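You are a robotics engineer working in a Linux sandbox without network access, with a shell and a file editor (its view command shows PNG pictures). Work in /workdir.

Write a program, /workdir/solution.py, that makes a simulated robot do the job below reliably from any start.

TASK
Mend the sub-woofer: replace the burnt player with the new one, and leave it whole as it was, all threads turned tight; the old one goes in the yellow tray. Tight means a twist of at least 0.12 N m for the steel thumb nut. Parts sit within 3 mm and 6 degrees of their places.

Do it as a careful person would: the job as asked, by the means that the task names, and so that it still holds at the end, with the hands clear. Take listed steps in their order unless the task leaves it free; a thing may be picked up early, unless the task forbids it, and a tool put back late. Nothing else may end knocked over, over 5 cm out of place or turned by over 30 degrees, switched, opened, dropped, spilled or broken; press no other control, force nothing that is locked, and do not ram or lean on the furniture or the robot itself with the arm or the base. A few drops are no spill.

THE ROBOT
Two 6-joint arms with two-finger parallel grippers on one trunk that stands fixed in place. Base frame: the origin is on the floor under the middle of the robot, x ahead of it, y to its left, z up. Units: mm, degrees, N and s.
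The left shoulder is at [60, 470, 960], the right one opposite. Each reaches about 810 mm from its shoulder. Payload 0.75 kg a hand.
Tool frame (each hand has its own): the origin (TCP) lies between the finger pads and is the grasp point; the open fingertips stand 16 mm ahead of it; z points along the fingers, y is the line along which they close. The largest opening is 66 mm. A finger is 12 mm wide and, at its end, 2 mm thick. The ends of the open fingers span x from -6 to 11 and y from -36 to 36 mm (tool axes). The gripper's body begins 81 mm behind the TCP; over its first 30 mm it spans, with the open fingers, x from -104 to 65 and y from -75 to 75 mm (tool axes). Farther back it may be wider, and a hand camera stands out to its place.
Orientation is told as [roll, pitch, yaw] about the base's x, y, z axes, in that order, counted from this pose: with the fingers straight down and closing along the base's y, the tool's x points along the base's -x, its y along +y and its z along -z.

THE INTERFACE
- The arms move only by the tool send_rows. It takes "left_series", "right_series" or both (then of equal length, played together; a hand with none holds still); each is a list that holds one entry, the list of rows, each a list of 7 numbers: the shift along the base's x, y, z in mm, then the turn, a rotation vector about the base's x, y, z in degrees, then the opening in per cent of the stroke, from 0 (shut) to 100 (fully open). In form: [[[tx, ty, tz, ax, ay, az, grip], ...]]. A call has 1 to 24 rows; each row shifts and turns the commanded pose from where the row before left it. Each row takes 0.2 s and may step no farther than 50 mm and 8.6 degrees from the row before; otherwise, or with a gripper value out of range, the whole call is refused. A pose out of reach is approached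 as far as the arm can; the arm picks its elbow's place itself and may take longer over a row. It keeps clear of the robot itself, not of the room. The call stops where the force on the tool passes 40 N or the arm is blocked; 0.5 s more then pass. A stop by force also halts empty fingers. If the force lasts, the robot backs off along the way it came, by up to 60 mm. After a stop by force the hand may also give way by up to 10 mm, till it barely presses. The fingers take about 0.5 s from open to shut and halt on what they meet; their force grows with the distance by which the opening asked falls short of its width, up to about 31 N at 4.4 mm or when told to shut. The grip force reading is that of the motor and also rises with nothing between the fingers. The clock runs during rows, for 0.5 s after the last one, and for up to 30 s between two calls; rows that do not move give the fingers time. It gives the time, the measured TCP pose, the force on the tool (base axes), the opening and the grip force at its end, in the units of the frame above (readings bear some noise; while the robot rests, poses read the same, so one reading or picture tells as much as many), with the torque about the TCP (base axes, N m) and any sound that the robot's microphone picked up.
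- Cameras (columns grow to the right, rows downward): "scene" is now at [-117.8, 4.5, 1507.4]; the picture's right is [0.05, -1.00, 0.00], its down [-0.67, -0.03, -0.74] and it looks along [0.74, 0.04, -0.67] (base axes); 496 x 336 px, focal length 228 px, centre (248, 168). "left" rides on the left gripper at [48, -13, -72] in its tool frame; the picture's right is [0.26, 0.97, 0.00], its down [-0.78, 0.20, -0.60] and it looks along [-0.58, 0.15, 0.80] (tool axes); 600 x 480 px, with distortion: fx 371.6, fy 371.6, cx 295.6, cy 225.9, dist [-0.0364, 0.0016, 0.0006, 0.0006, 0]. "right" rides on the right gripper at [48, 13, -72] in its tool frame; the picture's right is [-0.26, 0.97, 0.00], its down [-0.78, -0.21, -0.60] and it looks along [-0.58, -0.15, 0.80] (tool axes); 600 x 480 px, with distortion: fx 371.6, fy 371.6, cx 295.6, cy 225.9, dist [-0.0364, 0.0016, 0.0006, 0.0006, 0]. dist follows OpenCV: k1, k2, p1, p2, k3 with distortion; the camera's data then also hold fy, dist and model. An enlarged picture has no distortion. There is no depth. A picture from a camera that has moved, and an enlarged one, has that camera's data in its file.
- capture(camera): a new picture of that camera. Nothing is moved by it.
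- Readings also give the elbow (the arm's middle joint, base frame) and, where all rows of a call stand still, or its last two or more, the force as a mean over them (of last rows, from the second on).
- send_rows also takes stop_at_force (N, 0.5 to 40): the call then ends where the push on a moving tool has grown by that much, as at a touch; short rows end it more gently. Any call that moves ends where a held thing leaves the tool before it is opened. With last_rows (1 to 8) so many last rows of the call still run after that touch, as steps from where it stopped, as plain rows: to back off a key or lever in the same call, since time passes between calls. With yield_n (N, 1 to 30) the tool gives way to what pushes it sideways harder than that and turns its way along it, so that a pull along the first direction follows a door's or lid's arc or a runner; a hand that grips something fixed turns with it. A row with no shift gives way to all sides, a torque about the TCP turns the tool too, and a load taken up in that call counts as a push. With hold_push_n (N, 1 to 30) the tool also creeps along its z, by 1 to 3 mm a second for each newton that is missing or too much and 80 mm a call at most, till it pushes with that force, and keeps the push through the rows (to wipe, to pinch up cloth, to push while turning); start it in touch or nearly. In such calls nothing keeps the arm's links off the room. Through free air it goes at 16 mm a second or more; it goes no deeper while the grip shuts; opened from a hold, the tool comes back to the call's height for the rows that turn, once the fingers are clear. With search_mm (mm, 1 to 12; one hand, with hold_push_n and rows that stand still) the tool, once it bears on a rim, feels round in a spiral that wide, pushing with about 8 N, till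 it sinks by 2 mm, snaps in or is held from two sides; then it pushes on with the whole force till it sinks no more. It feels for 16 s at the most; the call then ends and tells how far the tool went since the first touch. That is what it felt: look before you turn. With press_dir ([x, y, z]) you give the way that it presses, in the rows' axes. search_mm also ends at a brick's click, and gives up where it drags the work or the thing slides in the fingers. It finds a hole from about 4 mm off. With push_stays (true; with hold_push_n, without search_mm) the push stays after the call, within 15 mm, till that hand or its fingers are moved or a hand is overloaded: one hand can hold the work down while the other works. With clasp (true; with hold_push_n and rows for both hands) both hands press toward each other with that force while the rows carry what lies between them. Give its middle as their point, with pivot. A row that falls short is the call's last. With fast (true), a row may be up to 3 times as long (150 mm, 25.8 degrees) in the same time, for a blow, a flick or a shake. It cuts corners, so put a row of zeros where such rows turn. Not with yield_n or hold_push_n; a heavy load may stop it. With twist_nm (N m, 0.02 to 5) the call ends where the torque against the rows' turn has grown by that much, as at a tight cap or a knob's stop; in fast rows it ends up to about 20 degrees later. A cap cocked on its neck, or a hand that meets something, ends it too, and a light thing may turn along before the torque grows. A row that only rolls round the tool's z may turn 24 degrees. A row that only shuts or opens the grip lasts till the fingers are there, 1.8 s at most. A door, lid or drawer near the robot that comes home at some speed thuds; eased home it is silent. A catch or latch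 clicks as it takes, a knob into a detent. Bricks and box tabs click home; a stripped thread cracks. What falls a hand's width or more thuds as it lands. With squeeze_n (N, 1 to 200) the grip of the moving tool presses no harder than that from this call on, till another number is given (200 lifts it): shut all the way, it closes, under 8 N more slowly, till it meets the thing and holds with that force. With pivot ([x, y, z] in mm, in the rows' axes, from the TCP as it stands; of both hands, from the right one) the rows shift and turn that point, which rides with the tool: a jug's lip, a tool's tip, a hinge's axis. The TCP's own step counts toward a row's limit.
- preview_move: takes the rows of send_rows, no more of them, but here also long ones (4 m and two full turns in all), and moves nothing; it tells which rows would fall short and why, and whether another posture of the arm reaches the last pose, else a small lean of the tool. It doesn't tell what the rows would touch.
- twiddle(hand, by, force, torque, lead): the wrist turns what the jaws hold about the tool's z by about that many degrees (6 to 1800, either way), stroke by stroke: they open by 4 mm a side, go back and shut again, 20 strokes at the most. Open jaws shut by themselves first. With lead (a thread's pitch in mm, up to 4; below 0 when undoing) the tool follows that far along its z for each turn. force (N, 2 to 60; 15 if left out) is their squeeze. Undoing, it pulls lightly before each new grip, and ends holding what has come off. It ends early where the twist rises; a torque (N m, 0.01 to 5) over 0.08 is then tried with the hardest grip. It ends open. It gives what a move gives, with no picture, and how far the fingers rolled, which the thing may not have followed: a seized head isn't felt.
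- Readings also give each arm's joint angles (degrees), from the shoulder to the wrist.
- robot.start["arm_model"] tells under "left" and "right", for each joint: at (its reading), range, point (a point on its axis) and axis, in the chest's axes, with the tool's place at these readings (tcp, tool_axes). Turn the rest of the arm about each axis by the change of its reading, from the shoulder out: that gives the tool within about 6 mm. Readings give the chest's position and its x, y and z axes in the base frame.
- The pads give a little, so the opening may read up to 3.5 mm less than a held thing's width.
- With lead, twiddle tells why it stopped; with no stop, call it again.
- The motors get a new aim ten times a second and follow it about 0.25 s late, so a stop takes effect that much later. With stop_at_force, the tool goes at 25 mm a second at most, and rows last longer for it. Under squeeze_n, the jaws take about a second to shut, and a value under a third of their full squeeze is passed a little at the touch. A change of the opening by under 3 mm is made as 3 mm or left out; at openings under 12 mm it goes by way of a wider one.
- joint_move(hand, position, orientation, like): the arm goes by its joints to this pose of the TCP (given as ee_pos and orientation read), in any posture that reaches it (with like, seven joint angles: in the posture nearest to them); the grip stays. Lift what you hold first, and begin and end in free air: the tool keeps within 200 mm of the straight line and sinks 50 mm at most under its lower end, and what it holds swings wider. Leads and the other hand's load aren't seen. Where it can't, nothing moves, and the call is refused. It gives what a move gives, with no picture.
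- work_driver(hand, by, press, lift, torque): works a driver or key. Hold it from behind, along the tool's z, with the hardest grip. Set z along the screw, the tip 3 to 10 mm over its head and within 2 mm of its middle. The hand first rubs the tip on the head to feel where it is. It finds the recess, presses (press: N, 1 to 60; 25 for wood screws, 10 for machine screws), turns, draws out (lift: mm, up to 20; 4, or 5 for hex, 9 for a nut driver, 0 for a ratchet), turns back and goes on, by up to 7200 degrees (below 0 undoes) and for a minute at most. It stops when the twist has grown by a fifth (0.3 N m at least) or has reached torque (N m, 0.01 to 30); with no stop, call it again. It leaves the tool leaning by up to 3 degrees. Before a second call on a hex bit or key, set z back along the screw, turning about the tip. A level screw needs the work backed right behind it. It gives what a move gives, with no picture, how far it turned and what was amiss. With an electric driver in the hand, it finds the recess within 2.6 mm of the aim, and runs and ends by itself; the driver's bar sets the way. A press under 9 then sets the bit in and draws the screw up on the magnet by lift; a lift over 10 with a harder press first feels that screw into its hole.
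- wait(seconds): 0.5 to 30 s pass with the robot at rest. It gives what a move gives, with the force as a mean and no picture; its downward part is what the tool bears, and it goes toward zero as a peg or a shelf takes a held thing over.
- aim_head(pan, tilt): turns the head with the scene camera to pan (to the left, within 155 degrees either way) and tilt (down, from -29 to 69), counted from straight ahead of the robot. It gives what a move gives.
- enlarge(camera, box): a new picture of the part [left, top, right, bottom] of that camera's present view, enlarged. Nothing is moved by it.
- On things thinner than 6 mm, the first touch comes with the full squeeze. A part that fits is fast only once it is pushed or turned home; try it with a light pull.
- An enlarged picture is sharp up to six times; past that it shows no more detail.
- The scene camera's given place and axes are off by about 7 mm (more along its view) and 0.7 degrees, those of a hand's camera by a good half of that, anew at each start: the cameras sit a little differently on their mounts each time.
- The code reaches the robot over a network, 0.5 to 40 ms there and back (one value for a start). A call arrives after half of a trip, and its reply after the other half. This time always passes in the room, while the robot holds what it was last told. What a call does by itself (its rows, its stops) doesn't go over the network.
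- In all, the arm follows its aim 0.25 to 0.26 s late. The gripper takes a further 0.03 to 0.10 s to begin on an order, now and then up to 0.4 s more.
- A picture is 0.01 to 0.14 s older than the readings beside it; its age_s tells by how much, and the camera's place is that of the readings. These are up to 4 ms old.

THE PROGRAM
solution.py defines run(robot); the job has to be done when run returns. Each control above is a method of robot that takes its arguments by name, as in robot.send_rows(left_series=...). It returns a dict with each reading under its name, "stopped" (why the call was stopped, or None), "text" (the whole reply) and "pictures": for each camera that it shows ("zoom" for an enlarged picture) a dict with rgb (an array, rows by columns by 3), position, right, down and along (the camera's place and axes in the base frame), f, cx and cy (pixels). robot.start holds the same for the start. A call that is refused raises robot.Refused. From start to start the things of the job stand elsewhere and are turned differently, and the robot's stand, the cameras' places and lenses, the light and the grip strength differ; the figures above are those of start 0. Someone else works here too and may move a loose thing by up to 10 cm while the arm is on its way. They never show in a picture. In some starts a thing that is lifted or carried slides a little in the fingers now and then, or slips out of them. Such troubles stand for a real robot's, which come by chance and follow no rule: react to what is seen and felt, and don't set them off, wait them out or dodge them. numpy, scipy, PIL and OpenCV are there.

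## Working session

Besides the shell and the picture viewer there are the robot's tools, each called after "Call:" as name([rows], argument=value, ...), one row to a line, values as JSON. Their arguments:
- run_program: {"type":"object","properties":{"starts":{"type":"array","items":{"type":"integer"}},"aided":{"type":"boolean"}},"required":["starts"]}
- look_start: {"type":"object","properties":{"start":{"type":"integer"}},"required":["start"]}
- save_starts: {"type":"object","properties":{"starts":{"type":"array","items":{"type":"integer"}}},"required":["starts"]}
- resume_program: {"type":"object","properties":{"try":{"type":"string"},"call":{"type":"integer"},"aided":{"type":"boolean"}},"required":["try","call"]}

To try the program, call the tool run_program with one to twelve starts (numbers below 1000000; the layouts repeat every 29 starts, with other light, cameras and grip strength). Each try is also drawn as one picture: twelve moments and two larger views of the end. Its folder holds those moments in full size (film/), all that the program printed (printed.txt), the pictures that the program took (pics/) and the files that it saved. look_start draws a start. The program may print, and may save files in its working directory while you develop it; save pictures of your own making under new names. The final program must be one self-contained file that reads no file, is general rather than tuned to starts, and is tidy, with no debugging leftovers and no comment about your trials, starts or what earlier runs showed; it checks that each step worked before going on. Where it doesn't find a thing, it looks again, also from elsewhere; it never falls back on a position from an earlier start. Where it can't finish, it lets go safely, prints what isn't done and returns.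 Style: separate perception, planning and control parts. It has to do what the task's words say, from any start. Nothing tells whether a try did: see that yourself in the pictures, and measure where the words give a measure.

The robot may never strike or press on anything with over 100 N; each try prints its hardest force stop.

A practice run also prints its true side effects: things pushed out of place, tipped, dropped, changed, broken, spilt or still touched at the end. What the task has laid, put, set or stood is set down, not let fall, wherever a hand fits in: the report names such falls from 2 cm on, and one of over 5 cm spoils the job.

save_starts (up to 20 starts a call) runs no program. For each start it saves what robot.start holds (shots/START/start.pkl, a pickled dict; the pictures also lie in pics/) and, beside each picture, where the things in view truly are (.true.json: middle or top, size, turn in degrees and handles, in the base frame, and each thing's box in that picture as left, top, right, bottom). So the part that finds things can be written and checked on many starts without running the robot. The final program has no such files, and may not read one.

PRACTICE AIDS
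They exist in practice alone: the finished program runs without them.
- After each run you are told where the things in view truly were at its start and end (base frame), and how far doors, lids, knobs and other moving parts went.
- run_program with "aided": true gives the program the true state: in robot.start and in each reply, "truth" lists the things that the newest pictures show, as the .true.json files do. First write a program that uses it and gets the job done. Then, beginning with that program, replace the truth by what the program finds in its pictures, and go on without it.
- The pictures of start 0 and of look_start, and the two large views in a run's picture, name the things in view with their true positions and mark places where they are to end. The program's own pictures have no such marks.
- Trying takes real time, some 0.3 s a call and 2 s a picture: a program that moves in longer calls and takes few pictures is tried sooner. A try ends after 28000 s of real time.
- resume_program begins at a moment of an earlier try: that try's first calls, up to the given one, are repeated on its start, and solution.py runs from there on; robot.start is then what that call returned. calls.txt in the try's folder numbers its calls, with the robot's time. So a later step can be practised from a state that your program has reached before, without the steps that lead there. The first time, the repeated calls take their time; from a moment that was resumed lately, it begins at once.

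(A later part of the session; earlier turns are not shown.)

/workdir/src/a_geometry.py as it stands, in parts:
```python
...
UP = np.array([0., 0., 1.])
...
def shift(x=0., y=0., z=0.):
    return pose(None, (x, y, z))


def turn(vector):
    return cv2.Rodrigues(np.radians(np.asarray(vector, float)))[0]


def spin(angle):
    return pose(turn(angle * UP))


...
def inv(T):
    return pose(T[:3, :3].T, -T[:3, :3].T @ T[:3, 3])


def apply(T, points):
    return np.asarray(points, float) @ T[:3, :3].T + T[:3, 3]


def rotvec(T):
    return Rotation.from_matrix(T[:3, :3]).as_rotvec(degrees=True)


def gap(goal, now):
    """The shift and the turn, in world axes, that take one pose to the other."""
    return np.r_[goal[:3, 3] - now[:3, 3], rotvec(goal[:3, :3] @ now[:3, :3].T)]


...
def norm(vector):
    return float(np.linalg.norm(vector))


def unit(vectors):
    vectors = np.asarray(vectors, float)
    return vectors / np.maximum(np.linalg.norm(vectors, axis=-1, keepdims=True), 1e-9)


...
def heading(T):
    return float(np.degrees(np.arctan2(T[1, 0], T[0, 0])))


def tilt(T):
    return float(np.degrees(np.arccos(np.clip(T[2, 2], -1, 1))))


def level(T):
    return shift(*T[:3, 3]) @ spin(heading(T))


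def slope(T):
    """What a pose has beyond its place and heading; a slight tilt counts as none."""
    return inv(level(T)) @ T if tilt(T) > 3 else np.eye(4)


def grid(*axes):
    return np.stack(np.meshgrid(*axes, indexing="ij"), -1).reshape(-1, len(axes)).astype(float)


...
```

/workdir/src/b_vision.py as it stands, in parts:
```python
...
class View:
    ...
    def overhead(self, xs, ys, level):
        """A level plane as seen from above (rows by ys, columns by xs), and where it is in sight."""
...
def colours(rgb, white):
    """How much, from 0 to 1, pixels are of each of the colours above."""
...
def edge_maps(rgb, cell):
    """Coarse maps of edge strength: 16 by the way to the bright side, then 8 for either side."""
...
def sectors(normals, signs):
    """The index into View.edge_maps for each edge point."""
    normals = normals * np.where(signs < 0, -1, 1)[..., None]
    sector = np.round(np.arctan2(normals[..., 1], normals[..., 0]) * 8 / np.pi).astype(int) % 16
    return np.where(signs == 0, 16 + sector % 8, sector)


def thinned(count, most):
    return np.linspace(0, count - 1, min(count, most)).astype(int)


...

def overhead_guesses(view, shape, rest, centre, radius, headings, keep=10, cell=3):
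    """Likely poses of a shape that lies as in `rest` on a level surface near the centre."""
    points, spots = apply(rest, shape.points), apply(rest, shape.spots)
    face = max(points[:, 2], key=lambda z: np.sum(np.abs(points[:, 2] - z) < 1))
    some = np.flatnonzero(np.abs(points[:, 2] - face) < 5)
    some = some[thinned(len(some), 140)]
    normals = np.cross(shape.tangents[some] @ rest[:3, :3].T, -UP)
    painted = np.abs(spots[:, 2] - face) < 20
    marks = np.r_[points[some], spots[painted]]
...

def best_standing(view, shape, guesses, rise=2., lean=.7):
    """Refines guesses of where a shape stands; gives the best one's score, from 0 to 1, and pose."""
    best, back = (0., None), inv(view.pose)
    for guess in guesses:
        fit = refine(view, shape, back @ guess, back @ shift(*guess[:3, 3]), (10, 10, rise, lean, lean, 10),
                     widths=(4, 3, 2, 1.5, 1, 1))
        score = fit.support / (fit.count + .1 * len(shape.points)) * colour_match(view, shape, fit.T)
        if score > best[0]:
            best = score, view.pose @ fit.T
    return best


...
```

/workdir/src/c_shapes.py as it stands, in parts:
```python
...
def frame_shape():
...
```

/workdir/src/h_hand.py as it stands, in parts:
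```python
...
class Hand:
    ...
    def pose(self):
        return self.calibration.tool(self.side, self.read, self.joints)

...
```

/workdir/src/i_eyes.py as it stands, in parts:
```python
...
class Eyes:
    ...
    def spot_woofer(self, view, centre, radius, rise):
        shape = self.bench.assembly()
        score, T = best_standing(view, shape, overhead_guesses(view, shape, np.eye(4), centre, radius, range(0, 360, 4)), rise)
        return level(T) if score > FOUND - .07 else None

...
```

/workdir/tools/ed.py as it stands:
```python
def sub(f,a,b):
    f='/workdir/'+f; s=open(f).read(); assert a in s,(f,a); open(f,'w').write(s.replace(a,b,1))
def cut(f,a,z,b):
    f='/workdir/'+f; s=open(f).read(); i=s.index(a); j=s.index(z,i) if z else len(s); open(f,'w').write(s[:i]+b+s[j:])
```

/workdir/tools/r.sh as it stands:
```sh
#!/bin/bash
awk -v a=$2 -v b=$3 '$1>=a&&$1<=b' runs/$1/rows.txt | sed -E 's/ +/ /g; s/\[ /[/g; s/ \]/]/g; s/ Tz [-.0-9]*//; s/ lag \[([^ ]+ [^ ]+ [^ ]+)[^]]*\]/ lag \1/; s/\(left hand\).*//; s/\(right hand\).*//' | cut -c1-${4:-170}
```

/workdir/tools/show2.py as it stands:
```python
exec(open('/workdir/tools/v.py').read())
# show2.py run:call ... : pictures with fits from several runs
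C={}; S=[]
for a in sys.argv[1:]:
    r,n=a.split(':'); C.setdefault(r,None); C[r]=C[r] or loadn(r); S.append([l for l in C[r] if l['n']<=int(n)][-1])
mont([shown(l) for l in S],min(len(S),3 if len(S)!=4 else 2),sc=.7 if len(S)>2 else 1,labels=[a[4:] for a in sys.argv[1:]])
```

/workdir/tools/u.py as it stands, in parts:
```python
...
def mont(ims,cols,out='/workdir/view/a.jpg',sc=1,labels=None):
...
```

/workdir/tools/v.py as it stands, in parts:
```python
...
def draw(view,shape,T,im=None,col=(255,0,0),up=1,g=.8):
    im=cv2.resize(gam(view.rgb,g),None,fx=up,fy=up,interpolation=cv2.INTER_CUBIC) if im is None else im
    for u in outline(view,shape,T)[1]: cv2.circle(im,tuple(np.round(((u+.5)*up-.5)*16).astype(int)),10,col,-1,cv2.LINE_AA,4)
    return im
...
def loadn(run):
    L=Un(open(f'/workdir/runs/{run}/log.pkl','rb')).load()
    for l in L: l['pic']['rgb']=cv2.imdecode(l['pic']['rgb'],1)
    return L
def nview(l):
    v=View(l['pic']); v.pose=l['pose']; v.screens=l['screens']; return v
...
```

View /workdir/runs/047_start16/film.png

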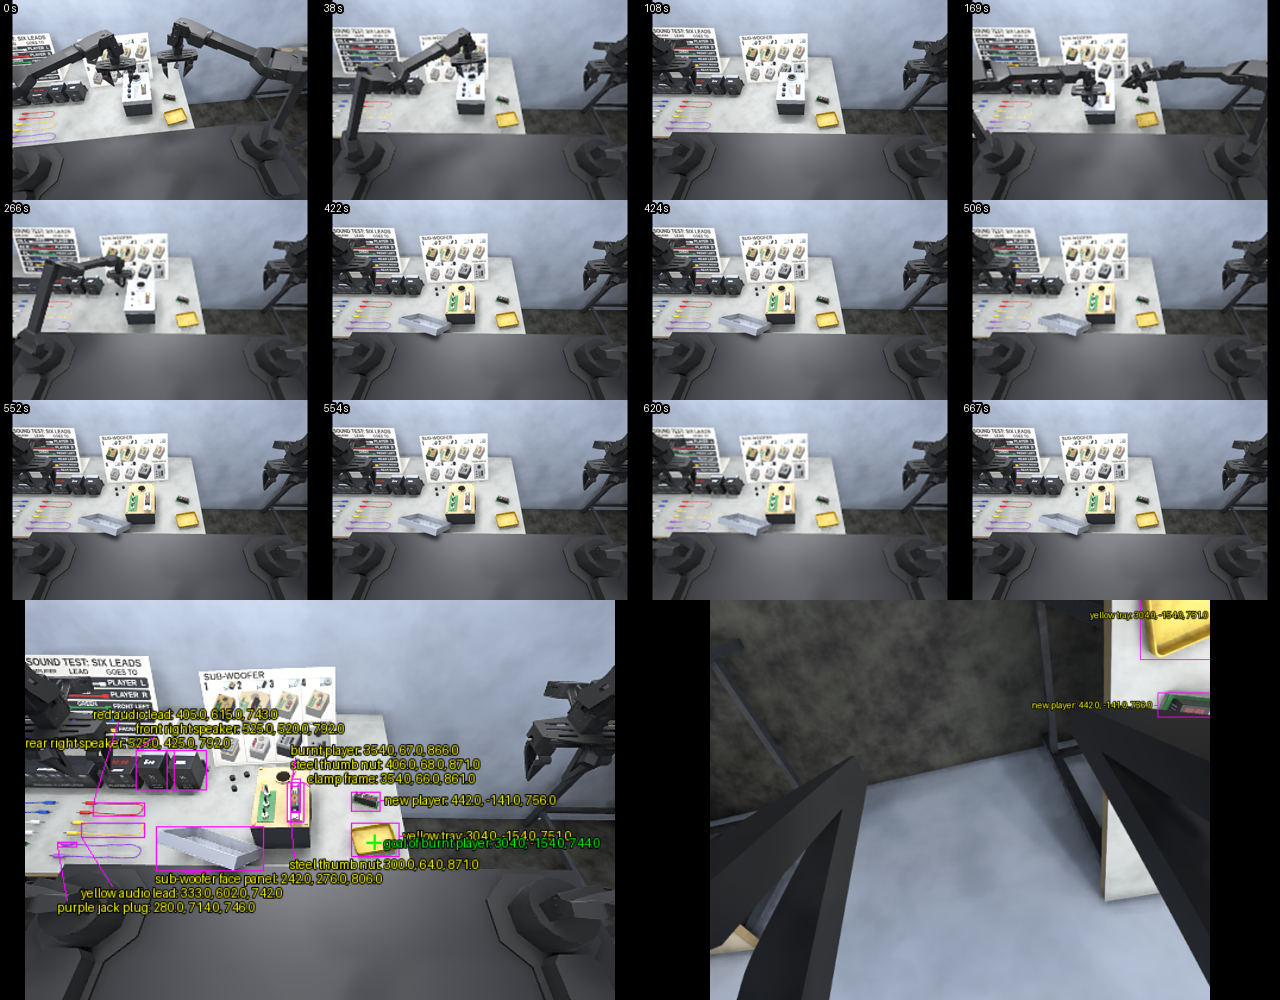

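```bash
cd /workdir; for a in "23 955 959" "27 994 998" "28 964 968"; do set -- $a; echo == $1; awk -v a=$2 -v b=$3 '$1>=a-4&&$1<=b+22' runs/047_start$1/full.txt | grep -v twists| cut -c1-110; tools/r.sh 047_start$1 $2 $3; done; awk '$1>=515&&$1<=575' runs/047_start9/full.txt | cut -c1-110;  awk '$1>=285&&$1<=312' runs/047_start26/full.txt | cut -c1-110; python3 tools/show2.py 047_start9:543 047_start26:302 047_start19:420 047_start23:956
```

```text
== 23
 953 1627   see face panel 0.83 [-4.6  1.7  2.   0.4]
 956 1634   see face panel 0.65 [ 0.8 -1.6 -0.6 -0.1]
 959 1640   ** MISHAP something is in the way of the left hand ['bring', 'grasp', 'settle']
 967 1654   see face panel 0.83 [-0.5 -0.5  0.8  0.3]
 970 1662   see face panel 0.67 [ 0.4 -1.2 -0.7 -0. ]
 973 1665   load m0.66 n331 [-0.3 -0.1  0.1  0.5  0.5  0.4] w 57.5
 979 1671   pull (5, 16, 3.5) True Fmin -6.2 w 57.5
955 1633.7 l 27 [125.6 -3.3 -175.5 0.8 -1.3 -65.] tip [42.1 198. 53.6] F [1.4 -0.1 3.] w 65.6 lag 2.5 -0. 0.6
957 1636.0 l 8 [3. -5.5 -22.4 0. 0. 0.] tip [43. 193.5 31.5] F [-3.7 1.8 6.5] w 65.3 lag 2. -1.1 -0.2
958 1638.1 l 8 [1.6 -0.8 -0.3 0. 0. 0.] tip [43.4 193.3 31.7] F [-6.4 2.8 6.7] w 65.3 lag 1.1 -0.6 -0.5
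959 1640.2 l 8 [1.3 -0.6 -0.5 -0.8 -1. -0.4] tip [47.8 191.9 39.5] F [-8.6 4.2 21.9] w 66.0 lag -2.8 0.3 -8.4
== 27
 990 1642 STEP 15 press the face panel home
 994 1651   see face panel 0.83 [-2.6 -1.9  2.3  0.2]
 997 1658   see face panel 0.68 [ 1.3 -2.4 -0.8  0.1]
 998 1660   ** MISHAP something is in the way of the left hand ['bring', 'grasp', 'settle']
1006 1674   see face panel 0.84 [ 4.2 -0.1  0.8 -0.3]
1009 1682   see face panel 0.73 [ 1.1 -2.3 -0.7 -0. ]
1013 1688   load m0.71 n338 [-0.4 -0.1  0.3  0.3  0.9 -0.2] w 57.4
1020 1694   pull (5, 16, 3.5) True Fmin -6.5 w 57.4
996 1657.7 l 27 [128.6 -8.9 -176.2 -2.6 -1.9 -64.9] tip [41.9 183.9 57.4] F [1.8 -0.5 3.1] w 65.7 lag 1.9 -1.4 1.8
998 1660.0 l 8 [2.9 -4.4 -26.5 0. 0. 0.] tip [45.1 180.4 38.2] F [-9.6 4.7 17.7] w 64.7 lag -0.2 -1.5 -7.2
== 28
 960 1616 STEP 15 press the face panel home
 964 1624   see face panel 0.84 [-3.  -0.9  1.4 -0.3]
 967 1631   see face panel 0.69 [ 0.1 -0.7 -0.3  0. ]
 968 1633   ** MISHAP something is in the way of the left hand ['bring', 'grasp', 'settle']
 976 1647   see face panel 0.84 [ 6.3 -1.8  0.4  0. ]
 979 1655   see face panel 0.68 [ 0.2 -0.8 -0.5 -0. ]
 983 1660   load m0.68 n338 [-0.9  0.1  0.2  0.5  0.5  0.3] w 57.5
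 989 1666   pull (5, 16, 3.5) True Fmin -6.9 w 57.5
966 1630.8 l 27 [127.2 -10.7 -174.9 -1.2 2.7 -65.3] tip [43.5 178.2 56.4] F [1.6 -0.8 2.8] w 65.9 lag 1.7 0.3 2.3
968 1633.1 l 8 [8.1 -2.3 -24.9 0. 0. 0.] tip [51.8 176.2 39.2] F [-9.3 4.2 16.7] w 64.8 lag -0.2 -0.7 -7.7
 516  892   sink left 4.8 xy [-1.7  1.4] F [-1.1  0.4  7. ]
 519  896   load m0.63 n289 [ 2.1 -0.  -2.6 -0.1  0.2  0.1] w 20.8
 524  902   sink left 5.9 xy [-1.4  1.3] F [ 0.2 -0.8  9. ]
 527  905   load m0.64 n290 [ 5.4  0.2 -1.  -0.3  6.  -0.1] w 20.8
 534  919   settle 6 [-0.3 -0.3  1.5] [-0.5 -0.3  0.2] slack 205
 539  924   sink left -1.2 xy [1.3 0.1] F [-0.5  0.4  6.7]
 543  927   sight m0.47 n350 [-0.5 -0.5 -0.1  0.3]
 543  927   see new player 0.42 [7.3 0.3 2.9 0.6]
 543  927   ** MISHAP the new player does not sit in its place ['attempt', 'insert', 'check_seat']
 546  931   leg left stance [0. 0. 0.] lean 0 [399.4 115. ] 2 True
 548  935   see new player 0.67 [-5.1 -0.4  0.9 -0.5]
 552  940   load m0.62 n255 [-1.1 -0.6  0.5 -0.6 -1.5  0.1] w 20.9
 559  947   pull (5, 16, 3.5) True Fmin -5.2 w 20.9
 560  948   leg left stance [0. 0. 0.] lean 0 [399.9 115.6] 1 True
 562  950   load m0.66 n256 [-0.8  0.7  1.2 -1.3 -1.4  0. ] w 20.9
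 570  961   sink left -0.2 xy [-0.1 -0.1] F [ 1.3 -0.2 10. ]
 574  965   see new player 0.68 [-0.6 -0.3 -0.1  0.1]
 574  965 STEP 11 put back the clamp frame
 289  414   pull (np.float64(7.8575585429434796), 16, 3.5) True Fmin -7.6 w 57.3
 293  425   load m0.44 n302 [-0.3  0.1  3.5 -0.7 -4.2 -0.4] w 57.1
 298  432   sink left 0.2 xy [0.3 1. ] F [-4.1  1.   7.8]
 302  436   see face panel 0.34 False
 302  436   ** MISHAP the face panel is not where it was expected ['lay', 'set_down', 'confirm']
 307  443   see face panel 0.82 [-5.8 -0.  -0.1 -5.3]
 309  447   see face panel 0.83 [ 0.1 -0.2  0.1  0. ]
 311  452   see face panel 0.67 [ 0.3  0.3 -0.2 -0. ]
```

View /workdir/view/a.jpg

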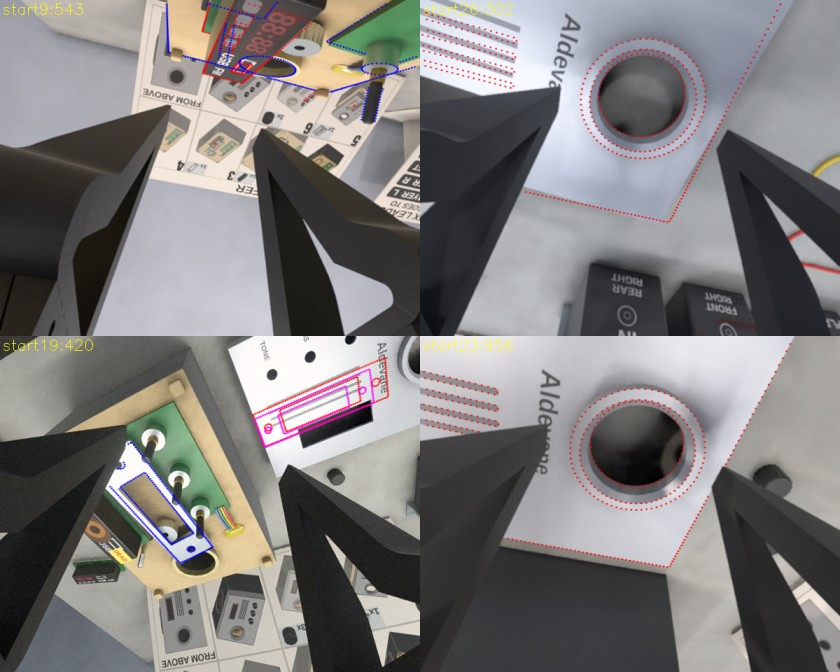

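```bash
cd /workdir && sed -n 1,29p src/b_vision.py; sed -n 88,100p src/b_vision.py; cat src/f_ground.py | head -24; awk '$1>=412' runs/047_start19/full.txt | cut -c1-100 | head
```

```text
# ======================================================================================
# Perception: fitting edge models to pictures
# ======================================================================================

class View:
    """A picture with its camera. `read` is the camera's pose as told, `pose` as believed."""

    def __init__(self, picture):
        self.rgb = np.ascontiguousarray(picture["rgb"], np.uint8)
        self.height, self.width = self.rgb.shape[:2]
        self.focal = np.array([picture["f"], picture.get("fy", picture["f"])], float)
        self.centre = np.array([picture["cx"], picture["cy"]], float) - .5
        self.dist = np.array(picture.get("dist", np.zeros(5)), float)
        axes = np.column_stack([picture["right"], picture["down"], picture["along"]])
        self.read = pose(Rotation.from_matrix(axes).as_matrix(), picture["position"])
        self.pose = self.read
        self.screens = []  # (shape, pose in the camera) of things that hide others
        self.gradients = gradients(self.rgb, .8)
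        self.white = float(np.percentile(self.rgb[::4, ::4].max(-1), 85))

    def project(self, points):
        """Pixels of points that are given in the camera's frame."""
        flat = points[..., :2] / np.maximum(points[..., 2:], 1.)
        x, y = flat[..., 0], flat[..., 1]
        r2 = np.minimum(x * x + y * y, 3.)
        k1, k2, p1, p2, k3 = self.dist
        k = 1 + r2 * (k1 + r2 * (k2 + r2 * k3))
        return np.stack([x * k + 2 * p1 * x * y + p2 * (r2 + 2 * x * x),
                         y * k + p1 * (r2 + 2 * y * y) + 2 * p2 * x * y], -1) * self.focal + self.centre
def edge_maps(rgb, cell):
    """Coarse maps of edge strength: 16 by the way to the bright side, then 8 for either side."""
    gx, gy = gradients(rgb, 1.1)
    channel = (gx * gx + gy * gy).argmax(-1)[..., None]
    gx, gy = (np.take_along_axis(g, channel, -1)[..., 0] for g in (gx, gy))
    power, angle = gx * gx + gy * gy, np.arctan2(gy, gx)
    maps = []
    for sector in range(16):
        along = np.maximum(np.cos(angle - np.float32(sector * np.pi / 8)), 0)
        strength = cv2.dilate(power / (power + 16) * along ** 8, np.ones((cell | 1, cell | 1)))
        maps.append(cv2.GaussianBlur(strength, (0, 0), .6 * cell)[::cell, ::cell])
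    return np.array(maps + [np.maximum(maps[k], maps[k + 8]) for k in range(8)])

# ======================================================================================
# Perception: the table
# ======================================================================================

MAP_X, MAP_Y, MAP_CELL = (100, 800), (-640, 640), 2.
LOW, TALL = 12., 120.  # heights given to what is beside the bare table, and to what stands on it


def map_cells(points):
    cells = np.round((points[..., :2] - (MAP_X[0], MAP_Y[0])) / MAP_CELL)
    return np.clip(cells, 0, np.r_[np.diff(MAP_X), np.diff(MAP_Y)] / MAP_CELL - 1).astype(np.int32)


def disc(radius):
    return cv2.getStructuringElement(cv2.MORPH_ELLIPSE, (2 * int(radius / MAP_CELL) + 1,) * 2)


def cleaned(mask, gaps, specks):
    """The mask with gaps filled and specks removed, each up to that radius."""
    filled = cv2.morphologyEx(mask.astype(np.uint8), cv2.MORPH_CLOSE, disc(gaps))
    return cv2.morphologyEx(filled, cv2.MORPH_OPEN, disc(specks))


def ground_map(view, things, table):
 412  750   ! stopped in row 8 (left hand): the held thing left the tool; the commanded pose is now 
 412  750   ** MISHAP the clamp frame is not where it was expected ['come_down', 'follow', 'send']
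 419  758   see clamp frame 0.36 False
 419  758   see clamp frame 0.39 False
 419  758   see clamp frame 0.38 False
 422  762   see clamp frame 0.40 False
 422  762   see clamp frame 0.53 [  9.1 -39.  -71.4  26.3]
 422  762   ** MISHAP no way was found to move the clamp frame ['lay', 'bring', 'leg']
 424  765   ** MISHAP no way was found to move the clamp frame ['lay', 'bring', 'leg']
 426  767   ** MISHAP no way was found to move the clamp frame ['lay', 'bring', 'leg']
```

```bash
cd /workdir && cat > /tmp/e.py <<'E'
exec(open('tools/ed.py').read())
f='src/b_vision.py'
cut(f,"def overhead_guesses(","def best_standing(",'''class Stencil:
    """The edges and colours of a shape's upper face, to be slid over a picture as seen from above."""

    def __init__(self, view, shape, centre, radius, cell=3):
        face = max(np.unique(shape.points[:, 2]), key=lambda z: np.sum(np.abs(shape.points[:, 2] - z) < 1))
        some = np.flatnonzero(np.abs(shape.points[:, 2] - face) < 5)
        some, painted = some[thinned(len(some), 140)], np.abs(shape.spots[:, 2] - face) < 20
        self.marks = np.r_[shape.points[some], shape.spots[painted]]
        self.tangents, self.signs, self.tints = shape.tangents[some], shape.signs[some], shape.tints[painted]
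        self.weights = np.r_[np.full(len(some), 1 / len(some)), np.full(painted.sum(), .6 / max(painted.sum(), 1))]
        self.eye, self.face = view.pose[:3, 3] - centre, face

        extent = np.linalg.norm(self.marks[:, :2], axis=1).max()
        self.size = max(extent / 24, 1.2)  # of a cell, in mm
        self.cells, self.spare = int(radius / self.size) + 1, int(1.4 * extent / self.size)
        steps = np.arange(-(self.cells + self.spare) * cell, (self.cells + self.spare) * cell + 1) * self.size / cell
        rgb, seen = view.overhead(centre[0] + steps, centre[1] + steps, centre[2] + face)
        maps = np.r_[edge_maps(rgb, cell), colours(cv2.blur(rgb, (cell, cell))[::cell, ::cell], view.white)]
        maps[:, ~seen[::cell, ::cell]] = .15
        self.windows = np.lib.stride_tricks.sliding_window_view(maps.astype(np.float32), (2 * self.cells + 1,) * 2, (1, 2))

    def flattened(self, points):
        """Where the camera sees points on the level of the face."""
        return self.eye + (points - self.eye) * (self.face - self.eye[2]) / (points[:, 2:] - self.eye[2])

    def scores(self, R):
        """How well the shape, turned by R, suits each place."""
        marks, count = self.flattened(self.marks @ R.T), len(self.signs)
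        along = self.flattened((self.marks[:count] + self.tangents) @ R.T) - marks[:count]
        layers = np.r_[sectors(along[:, 1::-1] * (-1, 1), self.signs), 24 + self.tints]
        x, y = np.clip(np.round(marks[:, :2] / self.size).astype(int) + self.spare, 0, 2 * self.spare).T
        return np.tensordot(self.weights.astype(np.float32), self.windows[layers, y, x], 1)

    def place(self, cell):
        return np.r_[(np.array(cell[::-1]) - self.cells) * self.size, 0]


def overhead_guesses(view, shape, centre, radius, headings, keep=10):
    """Likely poses of a shape that stands on a level surface near the centre."""
    stencil = Stencil(view, shape, centre, radius)
    scores = np.array([stencil.scores(turn(angle * UP)) for angle in headings])
    best = scores.max(0)
    peaks = sorted(np.argwhere(best >= cv2.dilate(best, np.ones((7, 7)))), key=lambda at: -best[tuple(at)])
    return [shift(*centre + stencil.place((y, x))) @ spin(headings[scores[:, y, x].argmax()]) for y, x in peaks[:keep]]


def guesses_near(view, shape, T):
    """Likely poses of a shape that lies within a centimetre of T, and slopes like it."""
    guesses = overhead_guesses(view, shape, T[:3, 3], 10, heading(T) + np.arange(-8, 9, 4), 3)
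    return [guess @ slope(T) for guess in guesses + [shift(*aside) @ level(T) for aside in grid((0, -4, 4), (0, -4, 4))]]


def askew_guesses(view, shape, centres, radius, headings, keep=150):
    """Likely poses of a flat shape that lies askew near one of the centres."""
    found = []
    for centre in centres:
        stencil = Stencil(view, shape, centre, radius)
        for roll, pitch in grid(np.arange(-60, 61, 15), np.arange(-30, 31, 15)):
            peaks = []
            for R in Rotation.from_euler("xyz", grid([roll], [pitch], headings), degrees=True).as_matrix():
                if R[:, 2] @ unit(stencil.eye) > .45:
                    scores = stencil.scores(R)
                    peaks.append((scores.max(), stencil, R, centre + stencil.place(divmod(scores.argmax(), len(scores)))))
            found += sorted(peaks, key=lambda peak: -peak[0])[:2]
    guesses = []
    for _, stencil, R, place in sorted(found, key=lambda peak: -peak[0])[:keep]:
        seen, T = apply(inv(view.pose), place + stencil.flattened(stencil.marks @ R.T)), inv(view.pose) @ pose(R, place)
        rotation, place = cv2.solvePnPRefineLM(stencil.marks, seen[:, :2] / seen[:, 2:], np.eye(3), None,
                                               np.radians(rotvec(T)), T[:3, 3].copy())
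        guesses.append(view.pose @ pose(turn(np.degrees(rotation.ravel())), place.ravel()))
    return guesses


''')
s=open('src/i_eyes.py').read().replace("shape, np.eye(4), centre","shape, centre"); open('src/i_eyes.py','w').write(s)
E
python3 /tmp/e.py; grep -n "overhead_guesses" src/*.py | cut -c1-140; cat > /tmp/p8.py <<'E'
exec(open('/workdir/tools/v.py').read())
import time
sh=frame_shape(); ims=[]
for r,n in (('044_start12',540),('044_start12',542),('047_start19',419)):
    l=[l for l in loadn(r) if l['n']==n][0]; v=nview(l); t=[t for t in l['truth'] if 'frame' in t['name']][0]; print({k:t[k] for k in t if k not in('box','name')})
    t0=time.time(); G=askew_guesses(v,sh,[np.r_[t['centre'][:2],740+h]+(25,-30,0) for h in (5,30,55,115,135)],100,np.arange(0,180,5)); t1=time.time()
    R=[best_standing(v,sh,[g],10,8) for g in G]; s,T=max(R,key=lambda r:r[0]); print(round(t1-t0,1),round(time.time()-t1,1),'%.2f'%s,apply(T,(0,0,2.2)).round(1),tilt(T),[(i,round(r[0],2),round(norm(gap(r[1],T)))) for i,r in sorted(enumerate(R),key=lambda a:-a[1][0])[:8]],max(r[0] for r in R if r[1] is not None and norm(gap(r[1],T)[:3])>20))
    ims.append(draw(v,sh,inv(v.pose)@T))
mont(ims,3,sc=.8)
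E
python3 /tmp/p8.py
```

```text
src/b_vision.py:351:def overhead_guesses(view, shape, centre, radius, headings, keep=10):
src/b_vision.py:362:    guesses = overhead_guesses(view, shape, T[:3, 3], 10, heading(T) + np.arange(-8, 9, 4), 3)
src/i_eyes.py:67:        score, T = best_standing(view, shape, overhead_guesses(view, shape, centre, radius, range(0, 360, 4)), rise)
src/i_eyes.py:168:        guesses = overhead_guesses(view, part.shape, centre, radius, headings)
{'centre': [327.0, 52.0, 877.0], 'size': [38.0, 126.0, 5.0], 'yaw': -91.0, 'tilt': 51, 'foot_top_z': [858.0, 896.0]}
3.6 1.8 0.72 [327.1  52.8 877.3] 51.09046027806774 [(7, 0.72, 0), (0, 0.72, 180), (14, 0.67, 2), (3, 0.63, 3), (9, 0.57, 181), (1, 0.55, 179), (111, 0.55, 12), (19, 0.54, 179)] 0.4691896468370511
{'centre': [327.0, 52.0, 877.0], 'size': [38.0, 126.0, 5.0], 'yaw': -91.0, 'tilt': 51, 'foot_top_z': [858.0, 896.0]}
4.5 1.9 0.70 [327.1  52.8 877.2] 51.183962866217534 [(7, 0.7, 0), (1, 0.7, 0), (3, 0.69, 0), (0, 0.67, 180), (5, 0.66, 2), (22, 0.65, 1), (34, 0.61, 6), (13, 0.59, 6)] 0.542877987251562
{'centre': [402.0, 158.0, 863.0], 'size': [38.0, 126.0, 5.0], 'yaw': -84.0, 'tilt': 13, 'foot_top_z': [854.0, 872.0]}
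4.4 1.9 0.81 [404.3 157.6 862.4] 11.945840957189954 [(11, 0.81, 0), (15, 0.81, 0), (2, 0.81, 0), (14, 0.81, 0), (23, 0.81, 0), (18, 0.81, 0), (32, 0.81, 1), (101, 0.63, 26)] 0.628373086351463
```

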